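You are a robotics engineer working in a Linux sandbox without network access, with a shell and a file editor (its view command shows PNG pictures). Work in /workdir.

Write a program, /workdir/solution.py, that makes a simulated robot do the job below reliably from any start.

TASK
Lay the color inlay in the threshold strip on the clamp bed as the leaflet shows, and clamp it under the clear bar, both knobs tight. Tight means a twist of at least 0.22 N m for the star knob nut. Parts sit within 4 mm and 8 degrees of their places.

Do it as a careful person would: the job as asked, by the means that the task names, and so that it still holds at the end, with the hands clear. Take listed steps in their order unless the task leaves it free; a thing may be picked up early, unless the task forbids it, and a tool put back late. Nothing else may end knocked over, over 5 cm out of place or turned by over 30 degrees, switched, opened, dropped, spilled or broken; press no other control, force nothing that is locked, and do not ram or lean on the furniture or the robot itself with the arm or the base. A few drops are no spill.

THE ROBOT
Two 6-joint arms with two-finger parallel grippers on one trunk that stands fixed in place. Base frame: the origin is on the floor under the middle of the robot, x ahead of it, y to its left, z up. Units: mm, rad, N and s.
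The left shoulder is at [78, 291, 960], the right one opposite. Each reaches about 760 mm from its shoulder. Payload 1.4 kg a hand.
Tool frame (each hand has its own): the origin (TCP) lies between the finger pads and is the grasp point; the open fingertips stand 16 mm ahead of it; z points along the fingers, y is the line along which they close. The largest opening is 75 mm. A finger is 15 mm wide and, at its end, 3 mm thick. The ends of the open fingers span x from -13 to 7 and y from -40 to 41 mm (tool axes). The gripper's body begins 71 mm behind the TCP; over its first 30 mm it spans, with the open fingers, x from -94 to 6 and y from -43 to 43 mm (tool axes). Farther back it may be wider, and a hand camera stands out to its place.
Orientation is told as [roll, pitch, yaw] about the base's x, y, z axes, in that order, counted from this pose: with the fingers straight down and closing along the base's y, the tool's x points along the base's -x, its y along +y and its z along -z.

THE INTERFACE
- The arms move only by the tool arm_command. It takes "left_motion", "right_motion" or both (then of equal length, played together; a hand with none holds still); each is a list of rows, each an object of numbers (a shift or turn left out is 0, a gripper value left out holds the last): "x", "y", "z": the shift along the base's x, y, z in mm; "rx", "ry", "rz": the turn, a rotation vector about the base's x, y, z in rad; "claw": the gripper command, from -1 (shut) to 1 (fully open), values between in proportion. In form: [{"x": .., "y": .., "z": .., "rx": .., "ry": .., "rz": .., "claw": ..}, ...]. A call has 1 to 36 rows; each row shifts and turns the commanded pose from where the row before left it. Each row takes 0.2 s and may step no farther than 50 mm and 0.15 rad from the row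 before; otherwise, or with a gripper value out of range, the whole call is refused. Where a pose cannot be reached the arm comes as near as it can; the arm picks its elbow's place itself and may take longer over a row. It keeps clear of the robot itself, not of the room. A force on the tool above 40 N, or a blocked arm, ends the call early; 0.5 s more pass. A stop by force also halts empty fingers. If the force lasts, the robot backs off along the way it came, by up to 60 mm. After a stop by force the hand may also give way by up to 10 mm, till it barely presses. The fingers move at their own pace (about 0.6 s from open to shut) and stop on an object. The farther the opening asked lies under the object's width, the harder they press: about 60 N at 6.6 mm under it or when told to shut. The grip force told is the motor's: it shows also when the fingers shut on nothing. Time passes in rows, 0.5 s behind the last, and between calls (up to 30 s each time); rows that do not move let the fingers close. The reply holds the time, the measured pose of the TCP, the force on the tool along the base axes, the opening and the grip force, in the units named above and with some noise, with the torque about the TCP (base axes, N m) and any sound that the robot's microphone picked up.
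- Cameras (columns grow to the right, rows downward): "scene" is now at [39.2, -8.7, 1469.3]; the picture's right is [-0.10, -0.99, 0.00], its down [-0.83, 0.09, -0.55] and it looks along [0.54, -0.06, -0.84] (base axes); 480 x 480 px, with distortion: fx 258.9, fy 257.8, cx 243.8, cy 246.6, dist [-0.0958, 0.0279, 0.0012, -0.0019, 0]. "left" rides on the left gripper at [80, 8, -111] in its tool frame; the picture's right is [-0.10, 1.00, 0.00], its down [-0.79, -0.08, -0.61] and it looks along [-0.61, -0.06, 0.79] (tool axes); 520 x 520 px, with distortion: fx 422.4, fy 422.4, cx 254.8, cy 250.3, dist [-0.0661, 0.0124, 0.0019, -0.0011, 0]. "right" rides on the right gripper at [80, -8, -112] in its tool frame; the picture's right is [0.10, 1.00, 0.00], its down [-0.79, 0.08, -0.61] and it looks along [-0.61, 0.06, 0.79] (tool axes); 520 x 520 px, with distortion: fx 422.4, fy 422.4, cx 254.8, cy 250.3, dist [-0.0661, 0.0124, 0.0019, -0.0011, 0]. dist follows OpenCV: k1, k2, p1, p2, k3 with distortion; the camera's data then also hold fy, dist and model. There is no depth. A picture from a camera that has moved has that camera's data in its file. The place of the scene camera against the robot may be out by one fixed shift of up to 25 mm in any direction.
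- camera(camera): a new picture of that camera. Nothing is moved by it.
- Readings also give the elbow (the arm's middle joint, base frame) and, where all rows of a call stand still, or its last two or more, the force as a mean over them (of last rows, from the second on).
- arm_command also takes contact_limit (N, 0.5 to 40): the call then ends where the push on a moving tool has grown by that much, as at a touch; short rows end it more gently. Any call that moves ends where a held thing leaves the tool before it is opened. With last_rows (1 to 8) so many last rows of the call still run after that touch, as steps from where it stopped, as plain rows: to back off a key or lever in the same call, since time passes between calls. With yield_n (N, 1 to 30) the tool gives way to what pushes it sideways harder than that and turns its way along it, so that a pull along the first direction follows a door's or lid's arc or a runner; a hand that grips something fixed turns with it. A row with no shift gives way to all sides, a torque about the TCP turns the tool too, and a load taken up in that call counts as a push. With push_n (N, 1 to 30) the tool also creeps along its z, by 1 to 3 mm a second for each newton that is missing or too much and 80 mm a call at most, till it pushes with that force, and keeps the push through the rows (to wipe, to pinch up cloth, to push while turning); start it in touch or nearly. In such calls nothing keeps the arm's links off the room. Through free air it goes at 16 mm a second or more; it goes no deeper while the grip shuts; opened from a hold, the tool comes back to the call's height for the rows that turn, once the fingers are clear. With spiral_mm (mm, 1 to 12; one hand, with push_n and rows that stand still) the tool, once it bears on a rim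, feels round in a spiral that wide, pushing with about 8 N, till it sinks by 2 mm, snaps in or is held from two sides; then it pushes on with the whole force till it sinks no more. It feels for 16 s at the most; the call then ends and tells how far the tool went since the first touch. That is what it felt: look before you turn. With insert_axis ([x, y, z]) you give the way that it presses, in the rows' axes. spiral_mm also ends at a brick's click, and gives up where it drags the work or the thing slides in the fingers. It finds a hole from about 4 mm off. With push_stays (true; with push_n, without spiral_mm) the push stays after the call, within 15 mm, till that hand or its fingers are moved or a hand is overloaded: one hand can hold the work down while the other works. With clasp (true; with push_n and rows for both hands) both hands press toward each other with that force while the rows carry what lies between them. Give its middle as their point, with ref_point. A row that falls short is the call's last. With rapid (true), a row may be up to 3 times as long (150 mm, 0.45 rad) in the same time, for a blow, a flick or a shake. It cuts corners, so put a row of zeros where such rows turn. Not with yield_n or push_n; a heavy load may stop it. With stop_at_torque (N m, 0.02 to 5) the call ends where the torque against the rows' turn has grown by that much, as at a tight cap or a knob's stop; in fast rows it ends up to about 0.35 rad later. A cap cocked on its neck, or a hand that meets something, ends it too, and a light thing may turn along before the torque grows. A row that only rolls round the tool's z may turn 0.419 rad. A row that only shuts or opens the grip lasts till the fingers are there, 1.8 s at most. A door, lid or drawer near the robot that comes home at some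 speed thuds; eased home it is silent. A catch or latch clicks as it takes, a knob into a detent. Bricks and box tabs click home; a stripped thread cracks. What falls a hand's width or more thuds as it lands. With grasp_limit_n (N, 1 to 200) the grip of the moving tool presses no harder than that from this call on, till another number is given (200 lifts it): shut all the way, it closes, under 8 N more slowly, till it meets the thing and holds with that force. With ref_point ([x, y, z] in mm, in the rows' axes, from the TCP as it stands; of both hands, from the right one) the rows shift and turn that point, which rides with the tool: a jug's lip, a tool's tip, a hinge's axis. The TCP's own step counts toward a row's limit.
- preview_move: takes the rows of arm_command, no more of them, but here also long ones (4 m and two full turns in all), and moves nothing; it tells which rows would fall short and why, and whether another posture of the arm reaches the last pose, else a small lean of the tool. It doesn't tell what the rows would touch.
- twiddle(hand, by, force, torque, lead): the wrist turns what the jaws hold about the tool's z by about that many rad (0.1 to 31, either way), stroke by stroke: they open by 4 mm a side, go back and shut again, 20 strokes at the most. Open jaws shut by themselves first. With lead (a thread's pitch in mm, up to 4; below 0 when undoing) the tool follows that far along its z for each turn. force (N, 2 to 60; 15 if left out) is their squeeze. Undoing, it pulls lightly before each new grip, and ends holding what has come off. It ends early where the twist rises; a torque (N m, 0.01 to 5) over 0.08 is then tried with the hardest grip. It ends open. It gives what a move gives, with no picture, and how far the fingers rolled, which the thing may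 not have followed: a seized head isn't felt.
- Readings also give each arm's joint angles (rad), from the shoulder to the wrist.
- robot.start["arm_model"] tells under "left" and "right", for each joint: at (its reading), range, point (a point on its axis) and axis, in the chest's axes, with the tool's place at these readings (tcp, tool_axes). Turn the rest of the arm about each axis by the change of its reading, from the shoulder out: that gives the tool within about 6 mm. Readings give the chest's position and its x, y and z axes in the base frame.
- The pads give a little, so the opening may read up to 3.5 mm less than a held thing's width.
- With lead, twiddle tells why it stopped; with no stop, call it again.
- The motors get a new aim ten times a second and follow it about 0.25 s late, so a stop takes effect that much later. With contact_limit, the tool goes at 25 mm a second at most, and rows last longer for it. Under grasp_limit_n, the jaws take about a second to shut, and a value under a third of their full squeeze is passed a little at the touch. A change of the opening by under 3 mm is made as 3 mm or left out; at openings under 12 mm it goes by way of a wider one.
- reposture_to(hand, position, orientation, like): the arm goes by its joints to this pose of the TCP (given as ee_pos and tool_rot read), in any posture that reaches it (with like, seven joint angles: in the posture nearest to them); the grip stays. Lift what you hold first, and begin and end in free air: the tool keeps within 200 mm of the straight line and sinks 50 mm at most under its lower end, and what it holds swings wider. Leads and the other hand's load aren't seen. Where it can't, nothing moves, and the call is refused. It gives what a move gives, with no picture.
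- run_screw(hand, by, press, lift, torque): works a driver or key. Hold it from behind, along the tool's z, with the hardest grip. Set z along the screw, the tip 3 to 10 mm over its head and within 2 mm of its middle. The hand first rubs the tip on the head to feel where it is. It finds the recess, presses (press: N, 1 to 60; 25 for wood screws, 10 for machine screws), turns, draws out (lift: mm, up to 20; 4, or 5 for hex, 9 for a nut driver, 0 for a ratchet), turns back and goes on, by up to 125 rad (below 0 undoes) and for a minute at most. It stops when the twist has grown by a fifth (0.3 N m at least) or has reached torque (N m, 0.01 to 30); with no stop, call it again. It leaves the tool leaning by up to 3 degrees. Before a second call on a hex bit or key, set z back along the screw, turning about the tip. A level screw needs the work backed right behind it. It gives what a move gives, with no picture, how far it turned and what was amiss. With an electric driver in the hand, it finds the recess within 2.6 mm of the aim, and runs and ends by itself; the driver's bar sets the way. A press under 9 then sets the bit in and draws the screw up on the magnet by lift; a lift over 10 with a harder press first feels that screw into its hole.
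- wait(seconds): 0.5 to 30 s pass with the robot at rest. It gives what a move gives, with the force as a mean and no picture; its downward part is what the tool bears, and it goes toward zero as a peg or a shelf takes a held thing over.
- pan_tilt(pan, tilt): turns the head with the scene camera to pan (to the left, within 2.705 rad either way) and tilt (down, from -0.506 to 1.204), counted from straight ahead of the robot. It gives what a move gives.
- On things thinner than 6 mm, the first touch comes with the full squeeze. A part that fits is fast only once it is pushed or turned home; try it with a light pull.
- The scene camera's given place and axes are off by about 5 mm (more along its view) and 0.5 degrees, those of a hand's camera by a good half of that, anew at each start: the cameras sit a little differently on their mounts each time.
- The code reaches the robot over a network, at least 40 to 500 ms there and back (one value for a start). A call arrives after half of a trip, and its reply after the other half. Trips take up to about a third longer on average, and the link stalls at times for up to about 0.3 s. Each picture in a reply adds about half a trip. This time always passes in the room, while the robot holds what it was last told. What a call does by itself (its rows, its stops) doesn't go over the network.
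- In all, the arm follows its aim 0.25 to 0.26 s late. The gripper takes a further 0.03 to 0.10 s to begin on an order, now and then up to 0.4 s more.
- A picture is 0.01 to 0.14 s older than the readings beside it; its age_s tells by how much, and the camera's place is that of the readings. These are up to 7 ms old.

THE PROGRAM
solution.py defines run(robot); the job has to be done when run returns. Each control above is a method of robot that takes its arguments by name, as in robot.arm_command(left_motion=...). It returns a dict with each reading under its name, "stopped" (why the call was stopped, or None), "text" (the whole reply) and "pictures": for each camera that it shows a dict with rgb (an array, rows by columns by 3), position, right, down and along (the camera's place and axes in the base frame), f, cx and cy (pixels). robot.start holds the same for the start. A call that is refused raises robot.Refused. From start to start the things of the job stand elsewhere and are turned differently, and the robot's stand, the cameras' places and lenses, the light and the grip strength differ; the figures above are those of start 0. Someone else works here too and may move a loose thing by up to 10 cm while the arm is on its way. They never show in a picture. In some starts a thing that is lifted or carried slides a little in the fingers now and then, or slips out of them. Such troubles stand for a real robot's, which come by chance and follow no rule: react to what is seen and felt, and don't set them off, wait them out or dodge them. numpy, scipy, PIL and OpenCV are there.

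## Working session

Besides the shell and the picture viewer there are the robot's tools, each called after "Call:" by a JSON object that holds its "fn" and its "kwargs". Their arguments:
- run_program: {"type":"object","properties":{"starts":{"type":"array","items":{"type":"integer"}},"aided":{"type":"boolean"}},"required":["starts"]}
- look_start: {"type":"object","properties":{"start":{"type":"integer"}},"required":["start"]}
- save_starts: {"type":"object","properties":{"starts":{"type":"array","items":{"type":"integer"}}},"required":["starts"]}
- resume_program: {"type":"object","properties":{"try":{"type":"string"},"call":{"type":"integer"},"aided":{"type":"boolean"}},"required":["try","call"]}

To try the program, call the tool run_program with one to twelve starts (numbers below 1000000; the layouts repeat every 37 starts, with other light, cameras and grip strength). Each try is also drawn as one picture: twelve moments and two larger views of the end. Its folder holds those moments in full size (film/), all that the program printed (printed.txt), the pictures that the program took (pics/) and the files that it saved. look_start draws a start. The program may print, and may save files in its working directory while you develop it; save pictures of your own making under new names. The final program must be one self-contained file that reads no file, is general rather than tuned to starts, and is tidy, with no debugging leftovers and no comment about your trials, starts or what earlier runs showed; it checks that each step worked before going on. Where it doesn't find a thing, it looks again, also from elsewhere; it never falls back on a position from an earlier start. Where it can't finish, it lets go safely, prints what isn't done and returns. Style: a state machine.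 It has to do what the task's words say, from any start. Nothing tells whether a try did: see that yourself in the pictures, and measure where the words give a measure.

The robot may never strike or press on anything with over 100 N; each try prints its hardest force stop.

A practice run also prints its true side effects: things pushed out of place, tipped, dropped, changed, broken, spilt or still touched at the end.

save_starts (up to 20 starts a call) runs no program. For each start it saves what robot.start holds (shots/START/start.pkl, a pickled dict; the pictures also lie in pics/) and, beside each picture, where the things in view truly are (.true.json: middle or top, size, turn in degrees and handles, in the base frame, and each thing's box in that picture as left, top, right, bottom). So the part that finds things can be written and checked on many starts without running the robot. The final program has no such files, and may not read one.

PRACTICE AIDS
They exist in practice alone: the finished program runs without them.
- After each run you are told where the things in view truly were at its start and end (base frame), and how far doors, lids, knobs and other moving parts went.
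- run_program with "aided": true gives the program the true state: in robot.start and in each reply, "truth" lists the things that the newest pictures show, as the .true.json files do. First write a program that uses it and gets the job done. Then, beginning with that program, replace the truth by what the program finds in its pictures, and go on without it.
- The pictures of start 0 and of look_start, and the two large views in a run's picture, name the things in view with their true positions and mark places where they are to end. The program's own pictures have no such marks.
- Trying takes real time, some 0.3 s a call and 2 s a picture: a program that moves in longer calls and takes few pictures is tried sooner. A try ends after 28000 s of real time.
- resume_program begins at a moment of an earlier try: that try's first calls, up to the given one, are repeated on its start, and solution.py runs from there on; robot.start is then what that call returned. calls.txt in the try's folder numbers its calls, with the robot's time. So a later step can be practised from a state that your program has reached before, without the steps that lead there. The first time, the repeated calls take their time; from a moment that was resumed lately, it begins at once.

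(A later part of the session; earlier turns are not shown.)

```bash
cd /workdir && awk '/STATE FIND \(.bar., 0\)/{f=1} f{print} /STATE CHECK \(.bar/{exit}' runs/039_start18/dbg.txt | grep -v -E "lies|inlay" | cut -c1-150 | head -70; cat dev/sheet.py dev/crop.py
```

```text
STATE FIND ('bar', 0) call 470 t=968 cpu=65 rss=1188
STATE FETCH ('bar', 0) call 470 t=968 cpu=65 rss=1188
clasp inf
STATE TAKE ('bar', 0) call 470 t=968 cpu=69 rss=1188
plan bar left 4.89 y100 l36 r-3 [156.6  35.2  21.2] 50.37
look 90 left (0.98, 53) at [151.5  30.5  66.2] moved [-0.3 -0.4 -0.3 -0.1 -0.  -0.1]
  way 2 0.98 119 0.26 [167.3  -1.6  -4. ] 7.24
plan bar left 4.72 y106 l30 r-3 [150.5  57.9  21.7] 47.77
     move [ 1.   1.   2.5 -0.3 -0.3  0. ] sag [  0.2  12.2 -35.8  27.8   2.7   0.4] [2.  8.5 2.9 3.  2.8 2.6]
     move [ 3.2  0.6  2.8 -0.  -0.2  0.3] sag [ -0.1  10.4 -27.3  24.3   2.2  -2.2] [1.9 8.2 1.2 3.  2.8 2.5]
     move [-0.7  0.7  0.4  0.   0.  -0. ] sag [ -0.   12.4 -29.6  24.5   2.3  -1.1] [1.9 7.8 1.2 3.  2.8 2.2]
     press [ 0.8  0.4  1.8  0.1 -0.2  0.1]
     press [ 0.7  0.6  1.6  0.1 -0.1  0. ]
     press [ 2.3  0.1  2.7 -0.  -0.3  0. ]
  at grip [ 2.3  0.1  1.7 -0.  -0.3  0. ]
  closed 33.3 [ 2.4  0.   1.6 -0.  -0.3  0.2]
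     move [-4.3  2.2 -8.7  0.7  1.3  0.2] sag [ -0.5   6.  -39.8  19.2  -9.2  -3.5] [1.9 7.8 1.2 3.  2.8 2.1]
look 91 left (1.0, 36) at [148.6  60.9  50.1] moved [-0.1  0.4 -0.8  0.  -0.  -0. ]
  held 0.71 39 moved [-2.3 -0.5  2.5 -8.9 -0.  -4.2] opening 33.3
  laying cost 0.33
STATE LAY ('bar', 0) call 483 t=1001 cpu=74 rss=1188
look 92 left (1.0, 72) at [  2.7  59.7 108.1] moved [-0.1 -0.3  0.3 -0.1 -0.1 -0.1]
look 93 right (0.96, 181) at [ -23.4 -151.7  166.4] moved [ 0.4 -0.3  0.   0.  -0.  -0. ]
  held 0.37 64 moved [-3.5 -0.8  3.6 -0.4 -5.7  1. ] opening 28.3
SETBACK the bar does not sit in the hand as it should
STATE RECOVER ('bar', 0) call 487 t=1012 cpu=76 rss=1188
     press [-2.8  1.4 -4.1  0.6  1.   0.2]
stage 0.38 y90 l32 r-10 [-125.1  151.4   28.3] 0.0
look 94 left (0.79, 122) at [-116.   151.5   65.6] moved [ 0.6 -0.6  2.8 -0.3 -0.   0. ]
     move [ 7.2 -5.2 13.9 -4.2 -2.   0.8] sag [13.3 11.7 -5.5 22.  66.9 -7.5] [ 2.6  7.7  2.1  3.2 10.8  2.2]
     press [ 7.8 -7.3 16.  -5.8 -1.9  0.7]
     move [-1.1 -0.6  0.6 -0.1 -0.3 -0.2] sag [-0.4  5.3 -5.3  2.4 12.4  3. ] [ 2.6  7.7  2.1  3.2 10.7  2.2]
look 95 left (0.79, 120) at [-126.1  144.7   82.7] moved [-0.4 -0.8 -0.7 -0.4  0.4 -0. ]
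  way 0 0.77 99 0.04 [-103.7   81.8   -0. ] 0.0
STATE CHOOSE ('bar', 0) call 501 t=1042 cpu=77 rss=1188
STATE INSPECT ('bar', 0) call 501 t=1042 cpu=77 rss=1188
look 96 left (0.96, 277) at [ -6.5  60.6 139.1] moved [ 0.4 -0.3 -0.1 -0.1 -0.1  0. ]
look 97 left (0.96, 270) at [-22.5 -62.7 138.3] moved [-0.2 -0.  -0.1  0.   0.  -0. ]
STATE CHOOSE None call 505 t=1051 cpu=80 rss=1188
STATE FIND ('bar', 0) call 505 t=1051 cpu=80 rss=1188
STATE FETCH ('bar', 0) call 505 t=1051 cpu=80 rss=1188
STATE TAKE ('bar', 0) call 505 t=1051 cpu=82 rss=1188
plan bar left 0.02 y-84 l0 r0 [-103.9   83.    22.8] 46.0
look 98 left (0.99, 81) at [-106.    81.9   67.9] moved [-0.1  0.6  0.3  0.   0.   0.1]
  way 0 1.0 138 0.14 [-103.8   81.8    0.2] 0.03
plan bar left 0.03 y-84 l0 r0 [-103.9   83.    23. ] 46.0
     move [-1.4  1.  -1.5  0.3  0.4 -0.1] sag [ -1.6  -3.6   6.9 -14.    7.5  -0.5] [ 2.7  7.2  2.5  3.  10.2  2.5]
     move [-0.6  0.7 -0.7  0.2 -0.   0.1] sag [ -2.3  -4.    5.3 -12.7   6.2  -1.5] [ 2.6  7.2  2.4  3.  10.2  2.2]
     press [-0.4 -0.  -0.   0.2  0.4  0.1]
  at grip [0.5 0.5 0.3 0.3 0.2 0. ]
  closed 33.5 [0.6 0.6 0.4 0.3 0.2 0. ]
     move [ 1.7 -0.6 -3.6  0.2  0.2 -0. ] sag [ -0.9 -19.2  13.2  -8.7   1.1  -0.2] [ 2.6  7.2  2.4  3.  10.1  2.2]
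look 99 left (0.99, 79) at [-101.8   82.3   55.6] moved [-0.1 -0.3  0.   0.   0.  -0. ]
  held 1.0 68 moved [ 0.   0.3 -0.6  0.  -0.  -0.1] opening 33.5
  laying cost 0.0
STATE LAY ('bar', 0) call 515 t=1075 cpu=86 rss=1188
look 100 left (1.0, 106) at [ 0.7  3.9 98.7] moved [ 0.2 -0.1  0.2 -0.1 -0.  -0. ]
look 101 right (0.92, 136) at [  18.3 -196.7  157.6] moved [ 0.6  0.3  0.5  0.2 -0.2 -0.1]
  held 0.98 139 moved [-0.8  0.1  2.  -0.  -0.5  0.2] opening 33.5
     move [ 1.1  0.9  1.1  0.1 -0.5  0. ] sag [ -0.9 -14.4   9.2 -12.2   3.6   4.3] [2.6 7.5 2.2 1.9 9.6 2.2]
look 102 left (0.97, 96) at [ 1.   3.1 91.7] moved [-0.1 -0.2 -0.1 -0.1  0.  -0.1]
look 103 right (0.9, 134) at [  18.2 -196.6  157.5] moved [ 0.2  0.1  0.   0.1 -0.1 -0. ]
  held 0.94 133 moved [ 0.3 -0.1 -1.5  0.   0.3 -0.1] opening 33.5
  over [ 0.8  1.2 27.5  0.5 -0.4  0. ]
     move [-1.  -0.9 -1.5 -0.4  0.2  0.1] sag [  0.  -13.9   6.   -9.6   6.8   3.4] [2.4 7.5 1.2 1.5 8.7 2.3]
     move [ 0.7  0.3  0.5  0.1 -0.2  0. ] sag [  1.  -13.7   6.1  -9.2   5.9   3.6] [2.3 7.5 1.2 1.6 8.4 2.3]
     move [ 1.  -1.9  0.6 -0.2  0.   0. ] sag [  0.3 -17.1  12.8 -12.2   7.3   2.8] [2.2 7.7 2.2 1.5 8.  2.2]
     move [ 1.   0.  -0.   0.3 -0.2  0.1] sag [ -0.2 -19.3  16.4 -14.    4.8   1.9] [2.3 8.5 3.2 2.  7.4 2.3]
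     press [-1.3  0.3 -2.8  0.   0.5 -0. ]
  ends [ 150.3    1.4    9.5 -149.7    1.5    9.3]
exec(open('/workdir/dev/lib.py').read())
V=loadviews(sys.argv[1]); idx=eval(sys.argv[2]) if len(sys.argv)>2 else range(len(V)); ims=[]
for i in idx:
    v=V[i]; im=canvas(v)
    if v.name!='scene':
        if len(sys.argv)<4:
            for s in [BED,BOARD,*STUDS]: draw(im,v,s,np.eye(4))
        im=im[:380][::-1,::-1].copy()
    else: im=cv2.copyMakeBorder(im[50:430],0,0,20,20,0)
    cv2.putText(im,f'{i} {v.name}',(5,370),0,.6,(255,0,0),2); ims.append(im)
tile(ims,3)
exec(open('/workdir/dev/lib.py').read())
V=loadviews(sys.argv[1]); pt=np.array(eval(sys.argv[3]),float); ims=[]
for i in eval(sys.argv[2]):
    v=V[i]; u,w=v.project(pt); sc=v.focal[0]/np.linalg.norm(v.T[:3,3]-pt); h=float(sys.argv[4])*sc if len(sys.argv)>4 else 40*sc
    M=np.array([[200/h,0,200-u*200/h],[0,200/h,200-w*200/h]])
    im=cv2.warpAffine(canvas(v),M,(400,400),flags=cv2.INTER_CUBIC)[::-1,::-1].copy()
    cv2.putText(im,f'{i} {v.name}',(5,390),0,.6,(255,0,0),2); ims.append(im)
tile(ims,3)
```

```bash
cd /workdir && python3 dev/sheet.py runs/039_start18 "[90,91,92,93,94,95]" plain
```

```text
(no output)
```

View /tmp/m.png

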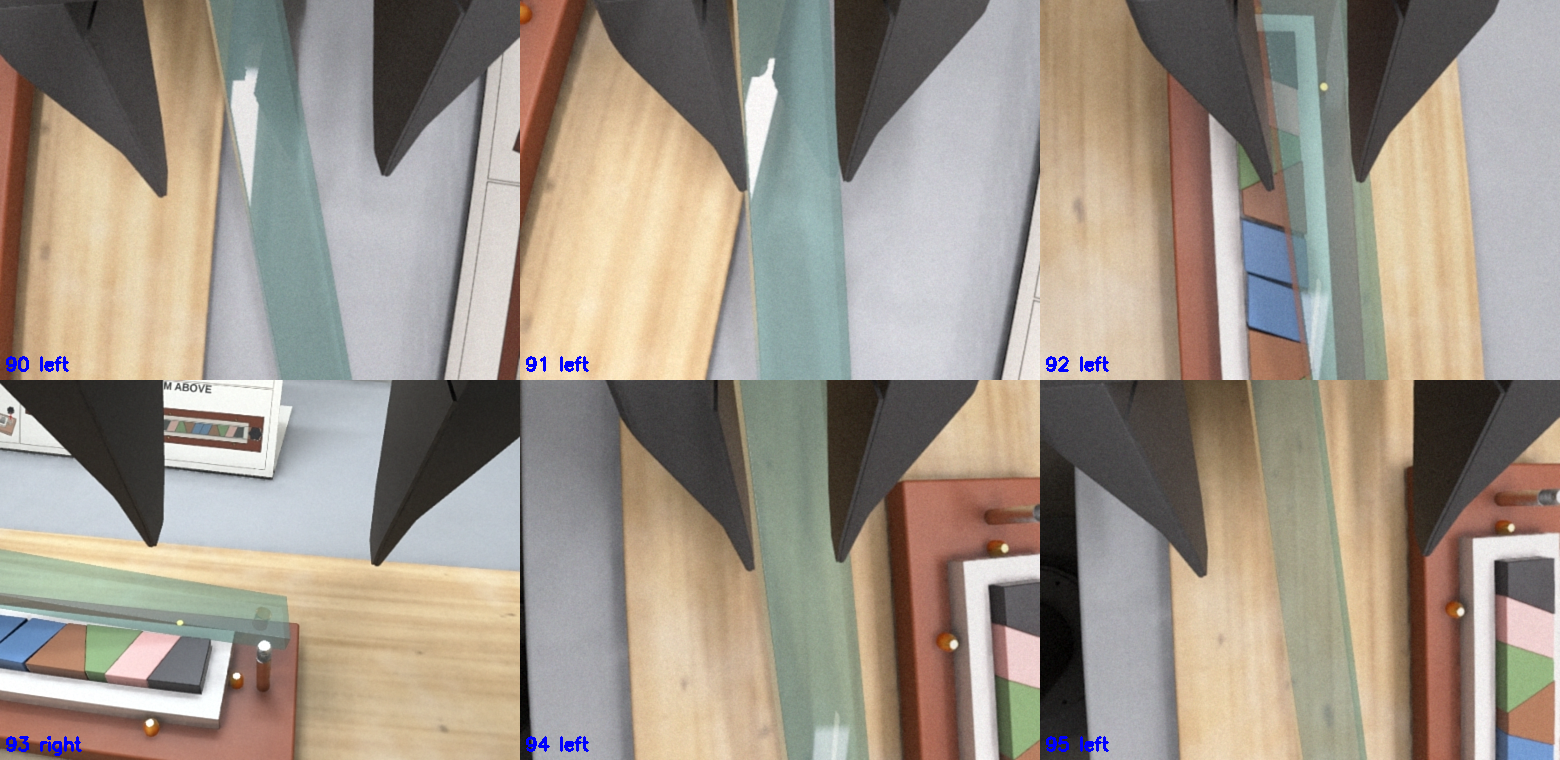

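```bash
cd /workdir && grep -v "^     move" runs/039_start16/dbg.txt | awk '/STATE CHECK \(.brown piece., 1\)/{f=1} f{print} /does not go into/{exit}' | cut -c1-150 | head -120
```

```text
STATE CHECK ('brown piece', 1) call 443 t=1010 cpu=68 rss=1174
look 90 right (0.98, 137) at [ -0.9 -40.2  96.6] moved [-0.3  0.4  0.2  0.  -0.   0.1]
  inlay 0.92 257 [-0.6 -0.4 -0.1 -0.  -0.  -0.1]
  lies 1.0 34 ratio 1.0 slide 0.41
STATE CHOOSE ('brown piece', 1) call 444 t=1010 cpu=69 rss=1174
STATE FIND ('blue piece', 0) call 444 t=1010 cpu=69 rss=1174
STATE TAKE ('blue piece', 0) call 444 t=1010 cpu=69 rss=1174
plan blue piece left 8.17 y36 l-36 r0 [ 77.9 321.3  23.1] 48.35
look 91 left (1.0, 43) at [ 78.7 325.1  68.4] moved [ 0.2 -0.3  0.1 -0.1  0.  -0. ]
  found blue piece 20.09 [ 83.9 326.4   6.1] 48.56 0.02
plan blue piece left 8.17 y37 l-36 r0 [ 77.9 322.   23.2] 48.36
     press [-0.4  0.1 -0.7 -0.1  0.2  0. ]
  at grip [-0.2  0.1 -0.8 -0.2  0.   0. ]
  closed 29.3 [ 0.8 -0.2  2.7 -0.2 -0.1  0.1]
look 92 left (1.0, 31) at [ 78.6 321.   58.3] moved [-0.6 -0.2 -0.9  0.   0.2 -0. ]
  held 1.0 37 moved [-2.3 -0.7  0.2  0.6  0.2 -0.9] opening 29.3
  laying cost inf
STATE SHIFT ('blue piece', 0) call 455 t=1036 cpu=71 rss=1174
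stage 3.04 y-60 l-36 r1 [-126.8  -37.4   24.6] 0.0
look 93 left (0.99, 153) at [-126.9  -37.3   54.8] moved [-0.1  1.1  0.5  0.1  0.1  0.1]
     press [-0.9  1.8  1.5  0.1  0.2 -0.1]
look 94 left (0.94, 207) at [-128.4  -35.6   66.1] moved [-0.6  0.4 -0.2 -0.   0.  -0. ]
  found blue piece 12.49 [-123.2  -44.1    6.1] 120.6 0.01
STATE FIND ('blue piece', 0) call 466 t=1060 cpu=71 rss=1174
STATE TAKE ('blue piece', 0) call 466 t=1060 cpu=71 rss=1174
plan blue piece right 1.41 y121 l30 r0 [-124.3  -42.3   23.8] 41.6
look 95 right (0.99, 86) at [-123.2  -44.8   71.3] moved [-0.4 -0.4  0.3  0.1  0.1 -0.2]
  found blue piece 13.49 [-122.9  -44.6    6. ] 121.42 0.0
plan blue piece right 1.43 y121 l30 r0 [-124.   -42.9   23.8] 41.6
     press [ 0.2  0.3  0.3 -0.1 -0.1  0.1]
  at grip [ 0.5  0.8  0.4 -0.  -0.1  0.3]
  closed 29.5 [ 0.3  0.4 -0.5 -0.1 -0.1  0.4]
look 96 right (1.0, 60) at [-124.   -42.1   51.4] moved [-0.2 -0.3 -0.5  0.1  0.1 -0.2]
  held 1.0 22 moved [ 0.6 -0.2 -0.5  0.1 -0.1 -0.1] opening 29.5
  laying cost 2.49
STATE LAY ('blue piece', 0) call 477 t=1087 cpu=72 rss=1174
  gap 5.75 1.5 9.72 [110.    0.3  22.5]
look 97 right (0.99, 106) at [ 2.1  3.3 70.2] moved [ 1.8 -1.6 -0.1 -0.  -0.1 -0.2]
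  inlay 0.94 187 [-0.8 -0.4 -0.   0.  -0.  -0.1]
  held 0.9 19 moved [-0.2 -0.2 -0.2 -0.   0.  -0.5] opening 29.5
     press [-0.7 -0.5  0.7 -0.2  0.3 -0.1]
     press [-0.9 -0.1 -0.3 -0.1  0.1  0.1]
     press [-0.3 -0.3 -2.  -0.9 -0.4  0.1]
     press [ 0.4 -2.1 -1.1 -0.2  0.2 -0.2]
look 98 right (0.99, 67) at [-0.9  7.9 50.9] moved [ 0.4 -0.1  0.3  0.  -0.1  0. ]
  inlay 0.88 140 [-0.6  0.5  0.2  0.   0.   0. ]
  set 5.06 [ 5.1 -0.4 -0.9]
     press [-0.  -2.5 -0.6  0.1  0.4 -0.3]
look 99 right (0.99, 67) at [-0.9  8.2 50.9] moved [ 0.2 -0.4  0.2  0.   0.  -0. ]
  inlay 0.88 141 [-0.6  0.7  0.2  0.   0.   0. ]
  set 4.81 [ 4.8 -0.4 -0.8]
STATE CHECK ('blue piece', 0) call 502 t=1147 cpu=74 rss=1174
look 100 right (0.96, 138) at [-2.6  7.8 91.6] moved [-1.   0.9 -0.6 -0.   0.1  0.2]
  inlay 0.88 280 [ 0.5  0.7 -0.1 -0.   0.  -0.1]
  lies 1.0 34 ratio 0.73 slide 5.28
STATE CHOOSE ('blue piece', 0) call 503 t=1147 cpu=74 rss=1174
STATE FIND ('blue piece', 1) call 503 t=1147 cpu=74 rss=1174
STATE TAKE ('blue piece', 1) call 503 t=1147 cpu=74 rss=1174
plan blue piece right 0.77 y-70 l24 r0 [-125.5 -345.7   24. ] 41.6
look 101 right (1.0, 33) at [-122.1 -347.5   72. ] moved [ 1.6 -3.   0.5 -0.3 -0.3 -0.2]
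  found blue piece 15.5 [-126.7 -343.2    6.1] 110.91 0.0
plan blue piece right 0.84 y-69 l24 r0 [-125.9 -345.2   24. ] 41.6
     press [ 0.6  0.3  1.2 -0.1 -0.1 -0. ]
     press [ 0.5  0.3  1.2 -0.1 -0.1  0. ]
     press [-0.5  0.8 -1.3 -0.1 -0.1  0. ]
  at grip [-0.5  0.8 -2.3 -0.1 -0.1  0. ]
  closed 29.5 [-0.6  0.7 -2.4 -0.1 -0.1  0.2]
look 102 right (1.0, 29) at [-125.5 -343.    51.5] moved [ 1.5 -0.1 -0.2 -0.1 -0.2  0. ]
  held 1.0 20 moved [-0.3 -0.5 -1.  -0.5 -0.4  1.2] opening 29.5
  laying cost 4.09
STATE LAY ('blue piece', 1) call 516 t=1173 cpu=75 rss=1174
  gap -0.25 -2.0 0.0 [-107.7   -2.9   31.7]
look 103 right (1.0, 79) at [  0.2 -15.4  63.6] moved [-0.4  0.1 -0.9 -0.   0.1  0. ]
  inlay 0.83 161 [ 0.5  0.1 -0.   0.   0.  -0.1]
  held 1.0 19 moved [ 0.7 -0.2 -0.6 -0.2 -0.7  0.5] opening 29.5
     press [ 0.5  2.9 11.   1.6 -0.3 -0.1]
look 104 right (1.0, 89) at [  2.8 -17.1  70.5] moved [ 0.1  0.1 -0.7 -0.  -0.   0.1]
  inlay 0.82 166 [ 0.5  0.4  0.1  0.   0.  -0. ]
  held 0.95 18 moved [ 0.2 -0.1 -0.2 -0.1 -0.2  0.3] opening 29.5
     press [-0.9  1.9 11.6  1.1  0.1  0.3]
look 105 right (1.0, 84) at [  2.4 -17.3  66.5] moved [ 0.4 -0.2 -0.6 -0.  -0.   0. ]
  inlay 0.81 160 [ 0.5  0.5  0.   0.   0.  -0. ]
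  held 1.0 19 moved [ 0.2  0.  -0.3  0.1 -0.2 -0.2] opening 29.5
     press [-1.1  2.  12.1  1.1  0.2  0.2]
look 106 right (1.0, 85) at [  2.3 -15.5  68.6] moved [ 1.  -0.6 -0.1 -0.  -0.1 -0.1]
  inlay 0.84 165 [0.6 1.3 0.  0.  0.  0. ]
  held 1.0 19 moved [-0.   0.  -0.1  0.1 -0.  -0.2] opening 29.5
     press [-1.2  2.4 11.8  1.6 -0.1  0. ]
look 107 right (1.0, 80) at [  2.  -17.2  64. ] moved [ 0.3 -0.1 -0.4 -0.  -0.1  0. ]
  inlay 0.8 156 [0.5 0.1 0.  0.  0.  0. ]
  held 0.95 18 moved [ 0.2  0.  -0.3  0.  -0.2 -0.1] opening 29.5
     press [-0.6  2.8 12.3  1.1 -0.3  0.4]
look 108 right (1.0, 82) at [  0.5 -16.   66.7] moved [ 1.  -0.4 -0.1 -0.  -0.1 -0. ]
  inlay 0.82 160 [ 0.6  0.9 -0.   0.   0.  -0. ]
  held 0.95 18 moved [ 0.1  0.1 -0.2  0.1 -0.1 -0.2] opening 29.5
     press [ 0.4  1.7 12.4  1.8 -0.3 -0. ]
look 109 right (1.0, 84) at [  2.4 -19.3  65.9] moved [ 0.4 -0.  -0.5 -0.  -0.1  0. ]
  inlay 0.78 153 [ 0.5  0.4  0.   0.   0.  -0. ]
  held 0.9 18 moved [ 0.   0.1 -0.1  0.1 -0.1 -0.3] opening 29.5
     press [-0.3  2.1 12.3  1.1 -0.1  0.1]
SETBACK the blue piece does not go into the groove
```

```bash
cd /workdir && grep -v "^     move" runs/039_start11/dbg.txt | awk '/STATE FIND \(.brown piece., 0\)/{f=1} f{print}' | cut -c1-150 | head -150
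```

```text
STATE FIND ('brown piece', 0) call 266 t=545 cpu=44 rss=1166
STATE TAKE ('brown piece', 0) call 266 t=545 cpu=44 rss=1166
plan brown piece left 3.55 y-88 l-36 r0 [ -65.5 -197.    23.1] 41.6
look 58 left (0.94, 107) at [ -64.6 -197.1   75. ] moved [-0.6 -0.6  0.5  0.1  0.1 -0. ]
  found brown piece 16.82 [ -65.4 -201.5    8.8] 92.77 178.59
plan brown piece left 17.89 y-87 l-36 r1 [ -66.1 -194.1   25.8] 41.6
     press [ 0.2  0.4  0.8  0.1 -0.3 -0.1]
  at grip [ 1.3  0.4  0.6  0.3 -0.4  0.1]
  closed 29.4 [ 0.4  1.4  0.3  0.3 -0.3 -0.1]
look 59 left (1.0, 114) at [ -66.5 -191.7   51.6] moved [-0.7 -0.3 -0.5  0.1  0.1 -0.1]
  held 0.94 34 moved [-0.2  0.7  0.3  0.4 -0.4 -0.3] opening 29.4
  laying cost inf
STATE SHIFT ('brown piece', 0) call 277 t=578 cpu=51 rss=1190
stage 13.71 y-150 l42 r0 [-135.1  -52.4   31.4] 101.83
look 60 left (0.98, 94) at [-132.3  -52.5   60.8] moved [ 1.6  1.1  0.2  0.1 -0.1  0. ]
     press [-0.3  0.   3.4  0.3 -0.1 -0.2]
look 61 left (0.97, 107) at [-135.3  -54.2   74.4] moved [ 0.2 -0.1 -0.3  0.1 -0.  -0. ]
  found brown piece 9.7 [-127.6  -41.5   10.9] 119.01 90.0
STATE FIND ('brown piece', 0) call 288 t=599 cpu=53 rss=1190
STATE TAKE ('brown piece', 0) call 288 t=599 cpu=53 rss=1190
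plan brown piece left 7.34 y-139 l-24 r22 [-127.6  -32.7   27.4] 43.56
look 62 left (0.99, 87) at [-139.   -20.8   71.9] moved [-0.6 -0.5 -0.  -0.   0.  -0. ]
  found brown piece 12.63 [-128.5  -41.8   10.9] 119.44 90.0
plan brown piece left 7.45 y-139 l-18 r12 [-127.2  -36.6   25.6] 46.95
     press [ 0.5 -0.7  1.   0.2 -0.  -0.1]
     press [ 0.7 -0.7  1.3  0.  -0.1  0.1]
  at grip [ 1.  -0.7  1.6  0.  -0.1  0.1]
  closed 31.3 [ 1.5 -0.7  2.7  0.4 -0.2  0.4]
   STOPPED stopped in row 10 (left hand): the held thing left the tool; the commanded pose is now the measured one
SETBACK a move was stopped in row 10 (left hand): the held thing left the tool; the commanded pose is now the measured one
STATE RECOVER ('brown piece', 0) call 298 t=626 cpu=57 rss=1190
STATE CHOOSE ('brown piece', 0) call 305 t=636 cpu=57 rss=1190
STATE FIND ('brown piece', 0) call 305 t=636 cpu=57 rss=1190
look 63 left (0.95, 272) at [-229.3  -24.5  248.6] moved [-0.3 -0.1 -0.4  0.   0.1  0. ]
look 64 right (1.0, 238) at [-122.1 -184.3  249.7] moved [-0.5  0.1  0.4 -0.   0.  -0. ]
  found brown piece 21.85 [-105.1  -24.1    6.1] -114.08 0.0
STATE TAKE ('brown piece', 0) call 310 t=655 cpu=62 rss=1190
plan brown piece left 0.09 y66 l12 r0 [-104.9  -23.7   23.8] 41.6
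look 65 left (1.0, 106) at [-103.2  -19.7   73.4] moved [-0.1  0.5  0.5  0.   0.1  0.1]
  found brown piece 18.13 [-104.9  -23.9    6. ] -114.42 0.0
plan brown piece left 0.1 y66 l12 r0 [-104.7  -23.5   23.8] 41.6
     press [-0.4 -0.8  0.  -0.2  0.3  0.1]
  at grip [ 0.3 -1.5  1.1 -0.2  0.2  0. ]
  closed 29.4 [-0.2 -1.6  0.8 -0.3  0.4  0.4]
look 66 left (1.0, 76) at [-105.3  -26.3   53.1] moved [-0.4 -0.2  0.3  0.   0.  -0.1]
  held 1.0 35 moved [-0.4 -0.5  0.1 -0.4  1.4 -0.5] opening 29.4
  laying cost 0.04
STATE LAY ('brown piece', 0) call 321 t=684 cpu=70 rss=1194
  gap 4.5 0.0 10.92 [-99.6  -0.3  60. ]
look 67 left (1.0, 79) at [ 0.9 32.3 71.2] moved [-0.2 -0.3 -0.   0.  -0.1 -0.1]
  inlay 0.86 148 [-0.5 -0.3  0.  -0.  -0.   0.1]
  held 1.0 22 moved [ -2.7  -0.6   2.9  -0.4 -11.1   0. ] opening 29.1
   STOPPED stopped in row 6 (left hand): the held thing left the tool; the commanded pose is now the measured one
SETBACK a move was stopped in row 6 (left hand): the held thing left the tool; the commanded pose is now the measured one
STATE RECOVER ('brown piece', 0) call 325 t=694 cpu=71 rss=1194
STATE CHOOSE ('brown piece', 0) call 332 t=704 cpu=71 rss=1194
STATE FIND ('brown piece', 0) call 332 t=704 cpu=71 rss=1194
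look 68 left (0.96, 453) at [-122.    36.1  229.5] moved [-0.  -0.2 -0.   0.  -0.  -0. ]
look 69 left (0.96, 284) at [-227.3  103.3  247.5] moved [ 0.1 -0.2 -0.1  0.  -0.  -0. ]
look 70 left (0.96, 173) at [ -7.1 170.2 234.6] moved [ 0.2 -0.1  0.5 -0.  -0.1  0. ]
look 71 right (0.97, 224) at [ -38.2 -134.5  211.4] moved [-0.6 -0.1 -0.2 -0.   0.  -0. ]
look 72 left (1.0, 160) at [-107.   309.2  249.4] moved [-0.2  0.7  0.3 -0.1 -0.   0.1]
look 73 right (0.99, 223) at [-155.6 -226.6  246.3] moved [-0.1 -0.1  0.1 -0.   0.1  0. ]
look 74 left (1.0, 56) at [ 26.3  27.3 191.9] moved [ 0.3 -0.1  0.3  0.  -0.1 -0. ]
look 75 right (0.96, 272) at [-251.3 -165.7  256.7] moved [ 0.4  0.2  0.4 -0.2 -0.1  0. ]
look 76 right (1.0, 127) at [ -43.1 -347.2  245.7] moved [-0.  -0.2 -0.  -0.  -0.   0. ]
look 77 left (0.86, 143) at [-261.8  366.7  247.5] moved [-0.4  0.8  0.1 -0.   0.   0.1]
look 78 left (1.0, 46) at [-57.4 414.5 215.9] moved [-0.4  1.4 -0.1  0.1  0.   0.1]
look 79 right (1.0, 202) at [-207.7 -278.4  256.6] moved [ 0.2 -0.2 -0.2 -0.  -0.1 -0. ]
look 80 left (1.0, 42) at [ 51.1 288.1 215.2] moved [ 0.2  0.1  0.1 -0.  -0.   0. ]
look 81 right (1.0, 51) at [  55.5 -275.2  211. ] moved [-1.3 -0.4 -0.7 -0.1  0.2 -0. ]
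look 82 left (0.98, 94) at [-194.   477.9  247. ] moved [-0.3 -0.1  0.1 -0.  -0.   0.1]
look 83 right (0.89, 66) at [-123.2 -473.8  245.4] moved [-0.3  0.5 -0.2  0.1  0.   0.1]
  found brown piece 15.43 [ -68.8 -373.7    6.1] -31.68 0.0
look 84 right (0.94, 34) at [   4.5 -469.9  211.3] moved [ 0.3 -0.4  0.1  0.  -0.  -0. ]
look 85 right (0.86, 107) at [-234.8 -483.7  254.7] moved [ 0.6  1.5 -0.5 -0.1 -0.1 -0. ]
look 86 left (0.96, 256) at [-20.5  74.9 165.1] moved [-0.5  0.  -0.1  0.  -0.   0. ]
look 87 left (0.93, 281) at [-53.4 144.2 165.5] moved [ 0.   0.3  0.6 -0.   0.1  0. ]
look 88 right (0.97, 314) at [ -41.9 -147.1  158.3] moved [ 0.8  0.3  0.1  0.1 -0.1 -0. ]
look 89 left (1.0, 147) at [ 66.4 102.2 131.5] moved [ 0.   0.6  0.2  0.1 -0.1  0. ]
look 90 left (0.99, 216) at [-54.6 262.8 163.1] moved [ 0.2  0.5  1.3 -0.1 -0.   0.1]
look 91 right (0.97, 300) at [  50.9 -183.6  144.6] moved [-0.1 -0.   0.1 -0.1 -0.  -0.1]
  found brown piece 18.39 [ 5.8 34.1 37.8] -98.58 10.33
STATE TAKE ('brown piece', 0) call 395 t=860 cpu=92 rss=1246
plan brown piece left 0.69 y81 l12 r-10 [ 2.1 32.7 56.9] 41.6
look 92 left (0.99, 145) at [-5.8 39.5 99.7] moved [ 0.1  0.4 -0.2  0.  -0.1 -0. ]
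  found brown piece 16.85 [ 4.  34.3 41.2] -95.63 9.38
plan brown piece left 0.51 y85 l12 r1 [ 4.1 32.3 58.6] 41.6
     press [-0.8 -0.6  0.6 -0.   0.1 -0.1]
  at grip [-0.9 -1.2  1.3 -0.   0.1 -0.1]
  closed 0.0 [-0.2 -1.6  0.4 -0.3 -0.   0.1]
SETBACK the grip on the brown piece missed
STATE RECOVER ('brown piece', 0) call 411 t=898 cpu=97 rss=1246
STATE CHOOSE ('brown piece', 0) call 413 t=900 cpu=97 rss=1246
STATE FIND ('brown piece', 0) call 413 t=900 cpu=97 rss=1246
STATE TAKE ('brown piece', 0) call 413 t=900 cpu=97 rss=1246
plan brown piece left 1.56 y-95 l-12 r-1 [ 4.4 34.9 58.5] 41.6
look 93 left (0.94, 249) at [  5.7  37.2 104.2] moved [ 0.1  0.6 -0.2  0.  -0.   0.1]
SETBACK the brown piece is not where it was
STATE RECOVER ('brown piece', 0) call 415 t=907 cpu=101 rss=1246
STATE CHOOSE ('brown piece', 0) call 417 t=913 cpu=101 rss=1246
STATE FIND ('brown piece', 0) call 417 t=913 cpu=101 rss=1246
look 94 left (0.97, 453) at [-123.1   36.3  230.4] moved [-0.3 -0.3 -0.2 -0.   0.1 -0. ]
look 95 left (0.98, 293) at [-227.7  102.   248.3] moved [ 0.3 -0.4 -0.2  0.  -0.  -0.1]
look 96 right (0.98, 206) at [ -33.6 -116.2  213.6] moved [ 0.5  0.3  0.3  0.1 -0.1 -0. ]
  found brown piece 18.46 [-3.3 32.5 38. ] -89.54 0.37
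STATE TAKE ('brown piece', 0) call 424 t=941 cpu=117 rss=1246
plan brown piece left 0.6 y-90 l-12 r0 [-3.2 33.1 55.7] 41.6
look 97 left (0.91, 232) at [ -2.7  35.6 102. ] moved [ 0.4  0.8 -0.3  0.1 -0.   0.1]
SETBACK the brown piece is not where it was
STATE RECOVER ('brown piece', 0) call 427 t=954 cpu=121 rss=1246
STATE CHOOSE ('brown piece', 0) call 429 t=960 cpu=121 rss=1246
STATE FIND ('brown piece', 0) call 429 t=960 cpu=121 rss=1246
look 98 left (0.97, 458) at [-122.5   35.2  231.7] moved [-0.1 -0.3 -0.1 -0.  -0.  -0. ]
look 99 left (0.97, 290) at [-228.5  102.3  247.6] moved [ 0.2 -0.2 -0.3  0.  -0.  -0. ]
look 100 left (0.99, 141) at [-14.1 138.1 214.1] moved [-0.4 -0.3  0.  -0.  -0.  -0.1]
look 101 left (1.0, 153) at [-109.5  305.9  245.9] moved [-0.4  0.3  0.2  0.   0.  -0. ]
look 102 right (0.98, 174) at [ -23.9 -147.3  213.9] moved [-0.2 -0.1  0.   0.  -0.  -0. ]
look 103 right (1.0, 211) at [-142.2 -224.8  243.2] moved [-0.1 -0.5  0.4 -0.1 -0.  -0. ]
look 104 right (0.98, 266) at [-238.1 -183.3  255.4] moved [ 0.2  0.2  0.5 -0.1 -0.1 -0. ]
look 105 right (0.99, 119) at [ -67.7 -355.9  229.3] moved [-0.1  0.1 -0.6  0.   0.  -0. ]
look 106 left (0.86, 147) at [-261.7  367.1  246.8] moved [-0.4  0.2 -0.1 -0.1  0.1  0.1]
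look 107 left (1.0, 64) at [ 30.   -8.7 194.9] moved [-0.  -0.1  0.   0.  -0.  -0. ]
look 108 left (1.0, 43) at [-42.7 401.  210.3] moved [-0.5  0.3 -0.3 -0.   0.1  0.1]
look 109 left (1.0, 42) at [ 29.9 246.9 188.7] moved [ 0.1 -1.6 -0.2 -0.1  0.  -0.2]
look 110 right (0.98, 131) at [-174.7 -460.4  256.2] moved [ 0.2 -1.8  0.4 -0.   0.  -0.1]
look 111 right (1.0, 43) at [  54.2 -331.5  207.7] moved [ 0.3 -0.5  0.2 -0.  -0.1 -0.1]
look 112 left (1.0, 91) at [-215.6  489.   248.7] moved [-0.2 -0.1 -0.2 -0.   0.1  0. ]
look 113 right (1.0, 121) at [-265.3 -446.1  255.7] moved [ 0.5 -0.9  0.1 -0.1 -0.1 -0. ]
look 114 left (0.98, 263) at [-21.8  76.2 165.7] moved [-0.1  0.1 -0.1  0.  -0.   0. ]
look 115 left (0.97, 296) at [-56.4 142.3 164.8] moved [-0.   0.1  0.7 -0.   0.  -0. ]
look 116 right (0.95, 308) at [ -42.6 -148.9  159.7] moved [ 0.7  0.1  0.2 -0.  -0.1  0. ]
look 117 left (0.98, 151) at [ 68.  108.2 130.6] moved [ 0.1  0.7  0.1  0.1 -0.1  0.1]
look 118 left (0.99, 220) at [-53.9 260.5 163.7] moved [ 0.2  0.3  0.9 -0.  -0.   0. ]
look 119 right (0.96, 296) at [  51.4 -184.3  140.4] moved [-0.1  0.4 -0.2 -0.1  0.   0. ]
  found brown piece 19.49 [-1.1 33.5 35.3] -89.82 0.56
STATE TAKE ('brown piece', 0) call 482 t=1098 cpu=163 rss=1246
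plan brown piece left 0.5 y-90 l-12 r0 [-1.3 34.1 53. ] 41.6
look 120 left (0.94, 233) at [-1.8 38.7 99. ] moved [ 0.1  0.6 -0.1  0.  -0.   0.1]
SETBACK the brown piece is not where it was
STATE RECOVER ('brown piece', 0) call 485 t=1113 cpu=167 rss=1246
STATE CHOOSE ('brown piece', 0) call 487 t=1119 cpu=167 rss=1246
STATE FIND ('brown piece', 0) call 487 t=1119 cpu=167 rss=1246
look 121 left (0.97, 457) at [-122.1   35.6  231.4] moved [-0.4 -0.1 -0.1 -0.   0.1 -0. ]
look 122 left (0.98, 260) at [-226.7   75.   247. ] moved [ 0.1 -0.1 -0.1  0.  -0.  -0.1]
look 123 right (0.99, 208) at [ -34.  -116.1  212.7] moved [ 0.1  0.1  0.2  0.  -0.1 -0. ]
  found brown piece 18.19 [-3.3 32.3 38.1] -90.18 0.63
STATE TAKE ('brown piece', 0) call 494 t=1143 cpu=179 rss=1246
plan brown piece left 0.62 y-90 l-12 r0 [-3.2 32.9 55.8] 41.6
look 124 left (0.92, 237) at [ -2.1  35.5 102.2] moved [-0.2  0.3 -0.4  0.   0.   0. ]
```

```bash
cd /workdir && grep -v "^     move" runs/039_start3/dbg.txt | awk '/STATE FIND \(.brown piece., 0\)/{f=1} f{print}' | cut -c1-150 | head -130; grep "found brown" runs/039_start3/dbg.txt | head -5
```

```text
STATE FIND ('brown piece', 0) call 295 t=663 cpu=48 rss=779
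STATE TAKE ('brown piece', 0) call 295 t=663 cpu=48 rss=779
plan brown piece right 13.09 y-11 l-36 r-9 [ 132.6 -210.7   22.2] 47.6
look 70 right (1.0, 21) at [ 136.1 -199.5   70.1] moved [0. 0. 0. 0. 0. 0.]
SETBACK the brown piece is not where it was
STATE RECOVER ('brown piece', 0) call 298 t=674 cpu=49 rss=779
STATE CHOOSE ('brown piece', 0) call 300 t=678 cpu=49 rss=779
STATE FIND ('brown piece', 0) call 300 t=678 cpu=49 rss=779
look 71 right (0.95, 181) at [   0.8 -216.4  233.9] moved [-0.4  0.1 -0.2  0.  -0.   0.1]
  found brown piece 6.05 [ 144.8 -214.6    2.7] 72.39 149.75
STATE TAKE ('brown piece', 0) call 302 t=681 cpu=52 rss=1187
plan brown piece right 18.31 y-18 l-42 r-7 [ 138.2 -210.3   19. ] 47.6
look 72 right (1.0, 23) at [ 141.5 -206.    66.8] moved [0. 0. 0. 0. 0. 0.]
SETBACK the brown piece is not where it was
STATE RECOVER ('brown piece', 0) call 304 t=686 cpu=53 rss=1187
STATE CHOOSE ('brown piece', 0) call 306 t=690 cpu=53 rss=1187
STATE FIND ('brown piece', 0) call 306 t=690 cpu=53 rss=1187
look 73 right (0.96, 205) at [  -2.8 -212.9  234. ] moved [-0.1 -0.2  0.1 -0.  -0.   0. ]
  found brown piece 6.61 [ 141.5 -218.7    3.9] 5.69 45.79
STATE TAKE ('brown piece', 0) call 308 t=693 cpu=55 rss=1187
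plan brown piece right 11.88 y2 l-36 r4 [ 134.1 -220.1   20.9] 41.6
look 74 right (1.0, 18) at [ 135.6 -219.8   71.5] moved [0. 0. 0. 0. 0. 0.]
  found brown piece 10.65 [ 138.5 -220.5    3.8] 6.24 45.95
plan brown piece right 11.08 y2 l-30 r4 [ 130.1 -222.2   23.1] 41.6
     press [-0.7 -1.3 -1.9 -0.1  0.2 -0.3]
     press [ 0.  -0.6  0.6 -0.2  0.1  0.1]
  at grip [-0.6 -1.1 -1.3 -0.2  0.  -0. ]
  closed 0.8 [-0.9 -1.4  0.5 -0.3  0.5 -0.1]
SETBACK the grip on the brown piece missed
STATE RECOVER ('brown piece', 0) call 322 t=722 cpu=57 rss=1187
STATE CHOOSE ('brown piece', 0) call 324 t=725 cpu=57 rss=1187
STATE FIND ('brown piece', 0) call 324 t=725 cpu=57 rss=1187
STATE TAKE ('brown piece', 0) call 324 t=725 cpu=57 rss=1187
plan brown piece right 12.96 y2 l-30 r4 [ 130.1 -222.2   23.1] 41.6
look 75 right (1.0, 20) at [ 132.1 -223.9   72.8] moved [0. 0. 0. 0. 0. 0.]
  found brown piece 12.22 [ 162.2 -220.6   -5.9] -90.46 0.01
plan brown piece right 9.25 y0 l-36 r0 [ 154.8 -220.5   11.1] 47.6
     press [-0.2 -0.1  1.1  0.   0.1  0.1]
  at grip [ 0.2 -0.4  2.   0.   0.1  0.1]
  closed 0.0 [ 1.2 -0.2  1.4  0.1 -0.4 -0.1]
SETBACK the grip on the brown piece missed
STATE RECOVER ('brown piece', 0) call 337 t=749 cpu=58 rss=1187
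STATE CHOOSE ('brown piece', 0) call 340 t=754 cpu=58 rss=1187
STATE FIND ('brown piece', 0) call 340 t=754 cpu=58 rss=1187
STATE TAKE ('brown piece', 0) call 340 t=754 cpu=58 rss=1187
plan brown piece right 11.13 y0 l-36 r0 [ 154.8 -220.5   11.1] 47.6
look 76 right (1.0, 24) at [ 155.4 -220.4   59.1] moved [0. 0. 0. 0. 0. 0.]
  found brown piece 10.9 [ 186.6 -222.6   -5.9] -78.45 0.02
plan brown piece right 10.44 y12 l-42 r0 [ 179.1 -224.1   10.6] 47.6
     press [ 0.7  0.6  1.1  0.3 -0.1  0.1]
     press [ 0.   0.3  0.2  0.  -0.1  0.1]
  at grip [ 0.5  0.5 -0.3  0.1 -0.4  0.1]
  closed 0.0 [ 4.3  0.1  6.9  0.1 -1.4 -0. ]
SETBACK the grip on the brown piece missed
STATE RECOVER ('brown piece', 0) call 354 t=779 cpu=59 rss=1187
STATE CHOOSE ('brown piece', 0) call 357 t=784 cpu=59 rss=1187
STATE FIND ('brown piece', 0) call 357 t=784 cpu=59 rss=1187
STATE TAKE ('brown piece', 0) call 357 t=784 cpu=59 rss=1187
plan brown piece right 12.2 y12 l-42 r0 [ 179.1 -224.1   10.6] 47.6
look 77 right (1.0, 7) at [ 180.  -223.6   61.3] moved [0. 0. 0. 0. 0. 0.]
  found brown piece 11.36 [ 204.2 -218.1   -5.9] -62.73 0.02
look 78 right (0.0, 0) at [ 195.  -223.1   63.9] moved [0. 0. 0. 0. 0. 0.]
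     press [0.3 0.9 0.3 0.2 0.  0.2]
     press [-0.6  5.1 -2.4  0.4  0.5  0.9]
  tamped [ 204.1 -218.1   -0.5] y105 l14 r-45 0.32
SETBACK no grip on the brown piece is in reach
STATE RECOVER ('brown piece', 0) call 369 t=817 cpu=61 rss=1187
STATE CHOOSE ('brown piece', 0) call 372 t=822 cpu=61 rss=1187
STATE FIND ('brown piece', 0) call 372 t=822 cpu=61 rss=1187
look 79 right (0.98, 131) at [   3.2 -215.1  212.5] moved [-0.1 -0.  -0.   0.  -0.1  0. ]
  found brown piece 15.21 [ 205.7 -219.8   -5.9] -62.17 0.01
STATE TAKE ('brown piece', 0) call 374 t=827 cpu=61 rss=1187
look 80 right (0.0, 0) at [ 196.3 -225.5   64.5] moved [0. 0. 0. 0. 0. 0.]
     press [ 0.2  0.4  0.2  0.2 -0.2 -0. ]
     press [ 0.3 -4.  -0.5 -0.4 -0.2 -0.5]
  tamped [ 205.7 -219.8   -0.5] y105 l14 r-45 0.22
SETBACK no grip on the brown piece is in reach
STATE RECOVER ('brown piece', 0) call 384 t=855 cpu=61 rss=1187
STATE CHOOSE ('brown piece', 0) call 387 t=860 cpu=62 rss=1187
STATE FIND ('brown piece', 0) call 387 t=860 cpu=62 rss=1187
look 81 right (1.0, 122) at [  17.1 -214.2  213.4] moved [-0.1 -0.3  0.1  0.  -0.1 -0. ]
  found brown piece 15.44 [ 204.6 -217.4   -5.9] -61.66 0.01
STATE TAKE ('brown piece', 0) call 389 t=864 cpu=62 rss=1187
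look 82 right (1.0, 6) at [ 195.5 -223.5   60.7] moved [0. 0. 0. 0. 0. 0.]
     press [-0.   0.9  0.8  0.2  0.1  0. ]
     press [-4.6  3.8 -7.2  0.5  1.2  0.4]
  tamped [ 204.6 -217.4   -0.5] y105 l14 r-45 0.78
SETBACK no grip on the brown piece is in reach
STATE RECOVER ('brown piece', 0) call 399 t=893 cpu=62 rss=1187
STATE CHOOSE ('brown piece', 0) call 402 t=897 cpu=62 rss=1187
STATE FIND ('brown piece', 0) call 402 t=897 cpu=62 rss=1187
look 83 right (0.99, 132) at [   4.3 -216.1  213. ] moved [ 0.  -0.5  0.1  0.  -0.1 -0. ]
  found brown piece 15.49 [ 205.3 -218.2   -5.9] -60.79 0.01
STATE TAKE ('brown piece', 0) call 404 t=902 cpu=63 rss=1187
look 84 right (1.0, 6) at [ 195.2 -224.1   62.6] moved [0. 0. 0. 0. 0. 0.]
     press [ 0.3 -0.1  0.8  0.2  0.2 -0. ]
     press [-4.3  4.2 -6.9  0.3  1.   0.5]
  tamped [ 205.3 -218.2   -0.5] y105 l14 r-45 0.85
SETBACK no grip on the brown piece is in reach
STATE RECOVER ('brown piece', 0) call 414 t=930 cpu=63 rss=1187
STATE RETIRE ('brown piece', 0) call 417 t=935 cpu=63 rss=1187
  found brown piece 17.15 [   4.6 -308.4    6.1] -15.43 0.0
  found brown piece 8.46 [ 139.4 -214.5    5.3] -100.55 45.32
  found brown piece 6.05 [ 144.8 -214.6    2.7] 72.39 149.75
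  found brown piece 6.61 [ 141.5 -218.7    3.9] 5.69 45.79
  found brown piece 10.65 [ 138.5 -220.5    3.8] 6.24 45.95
```

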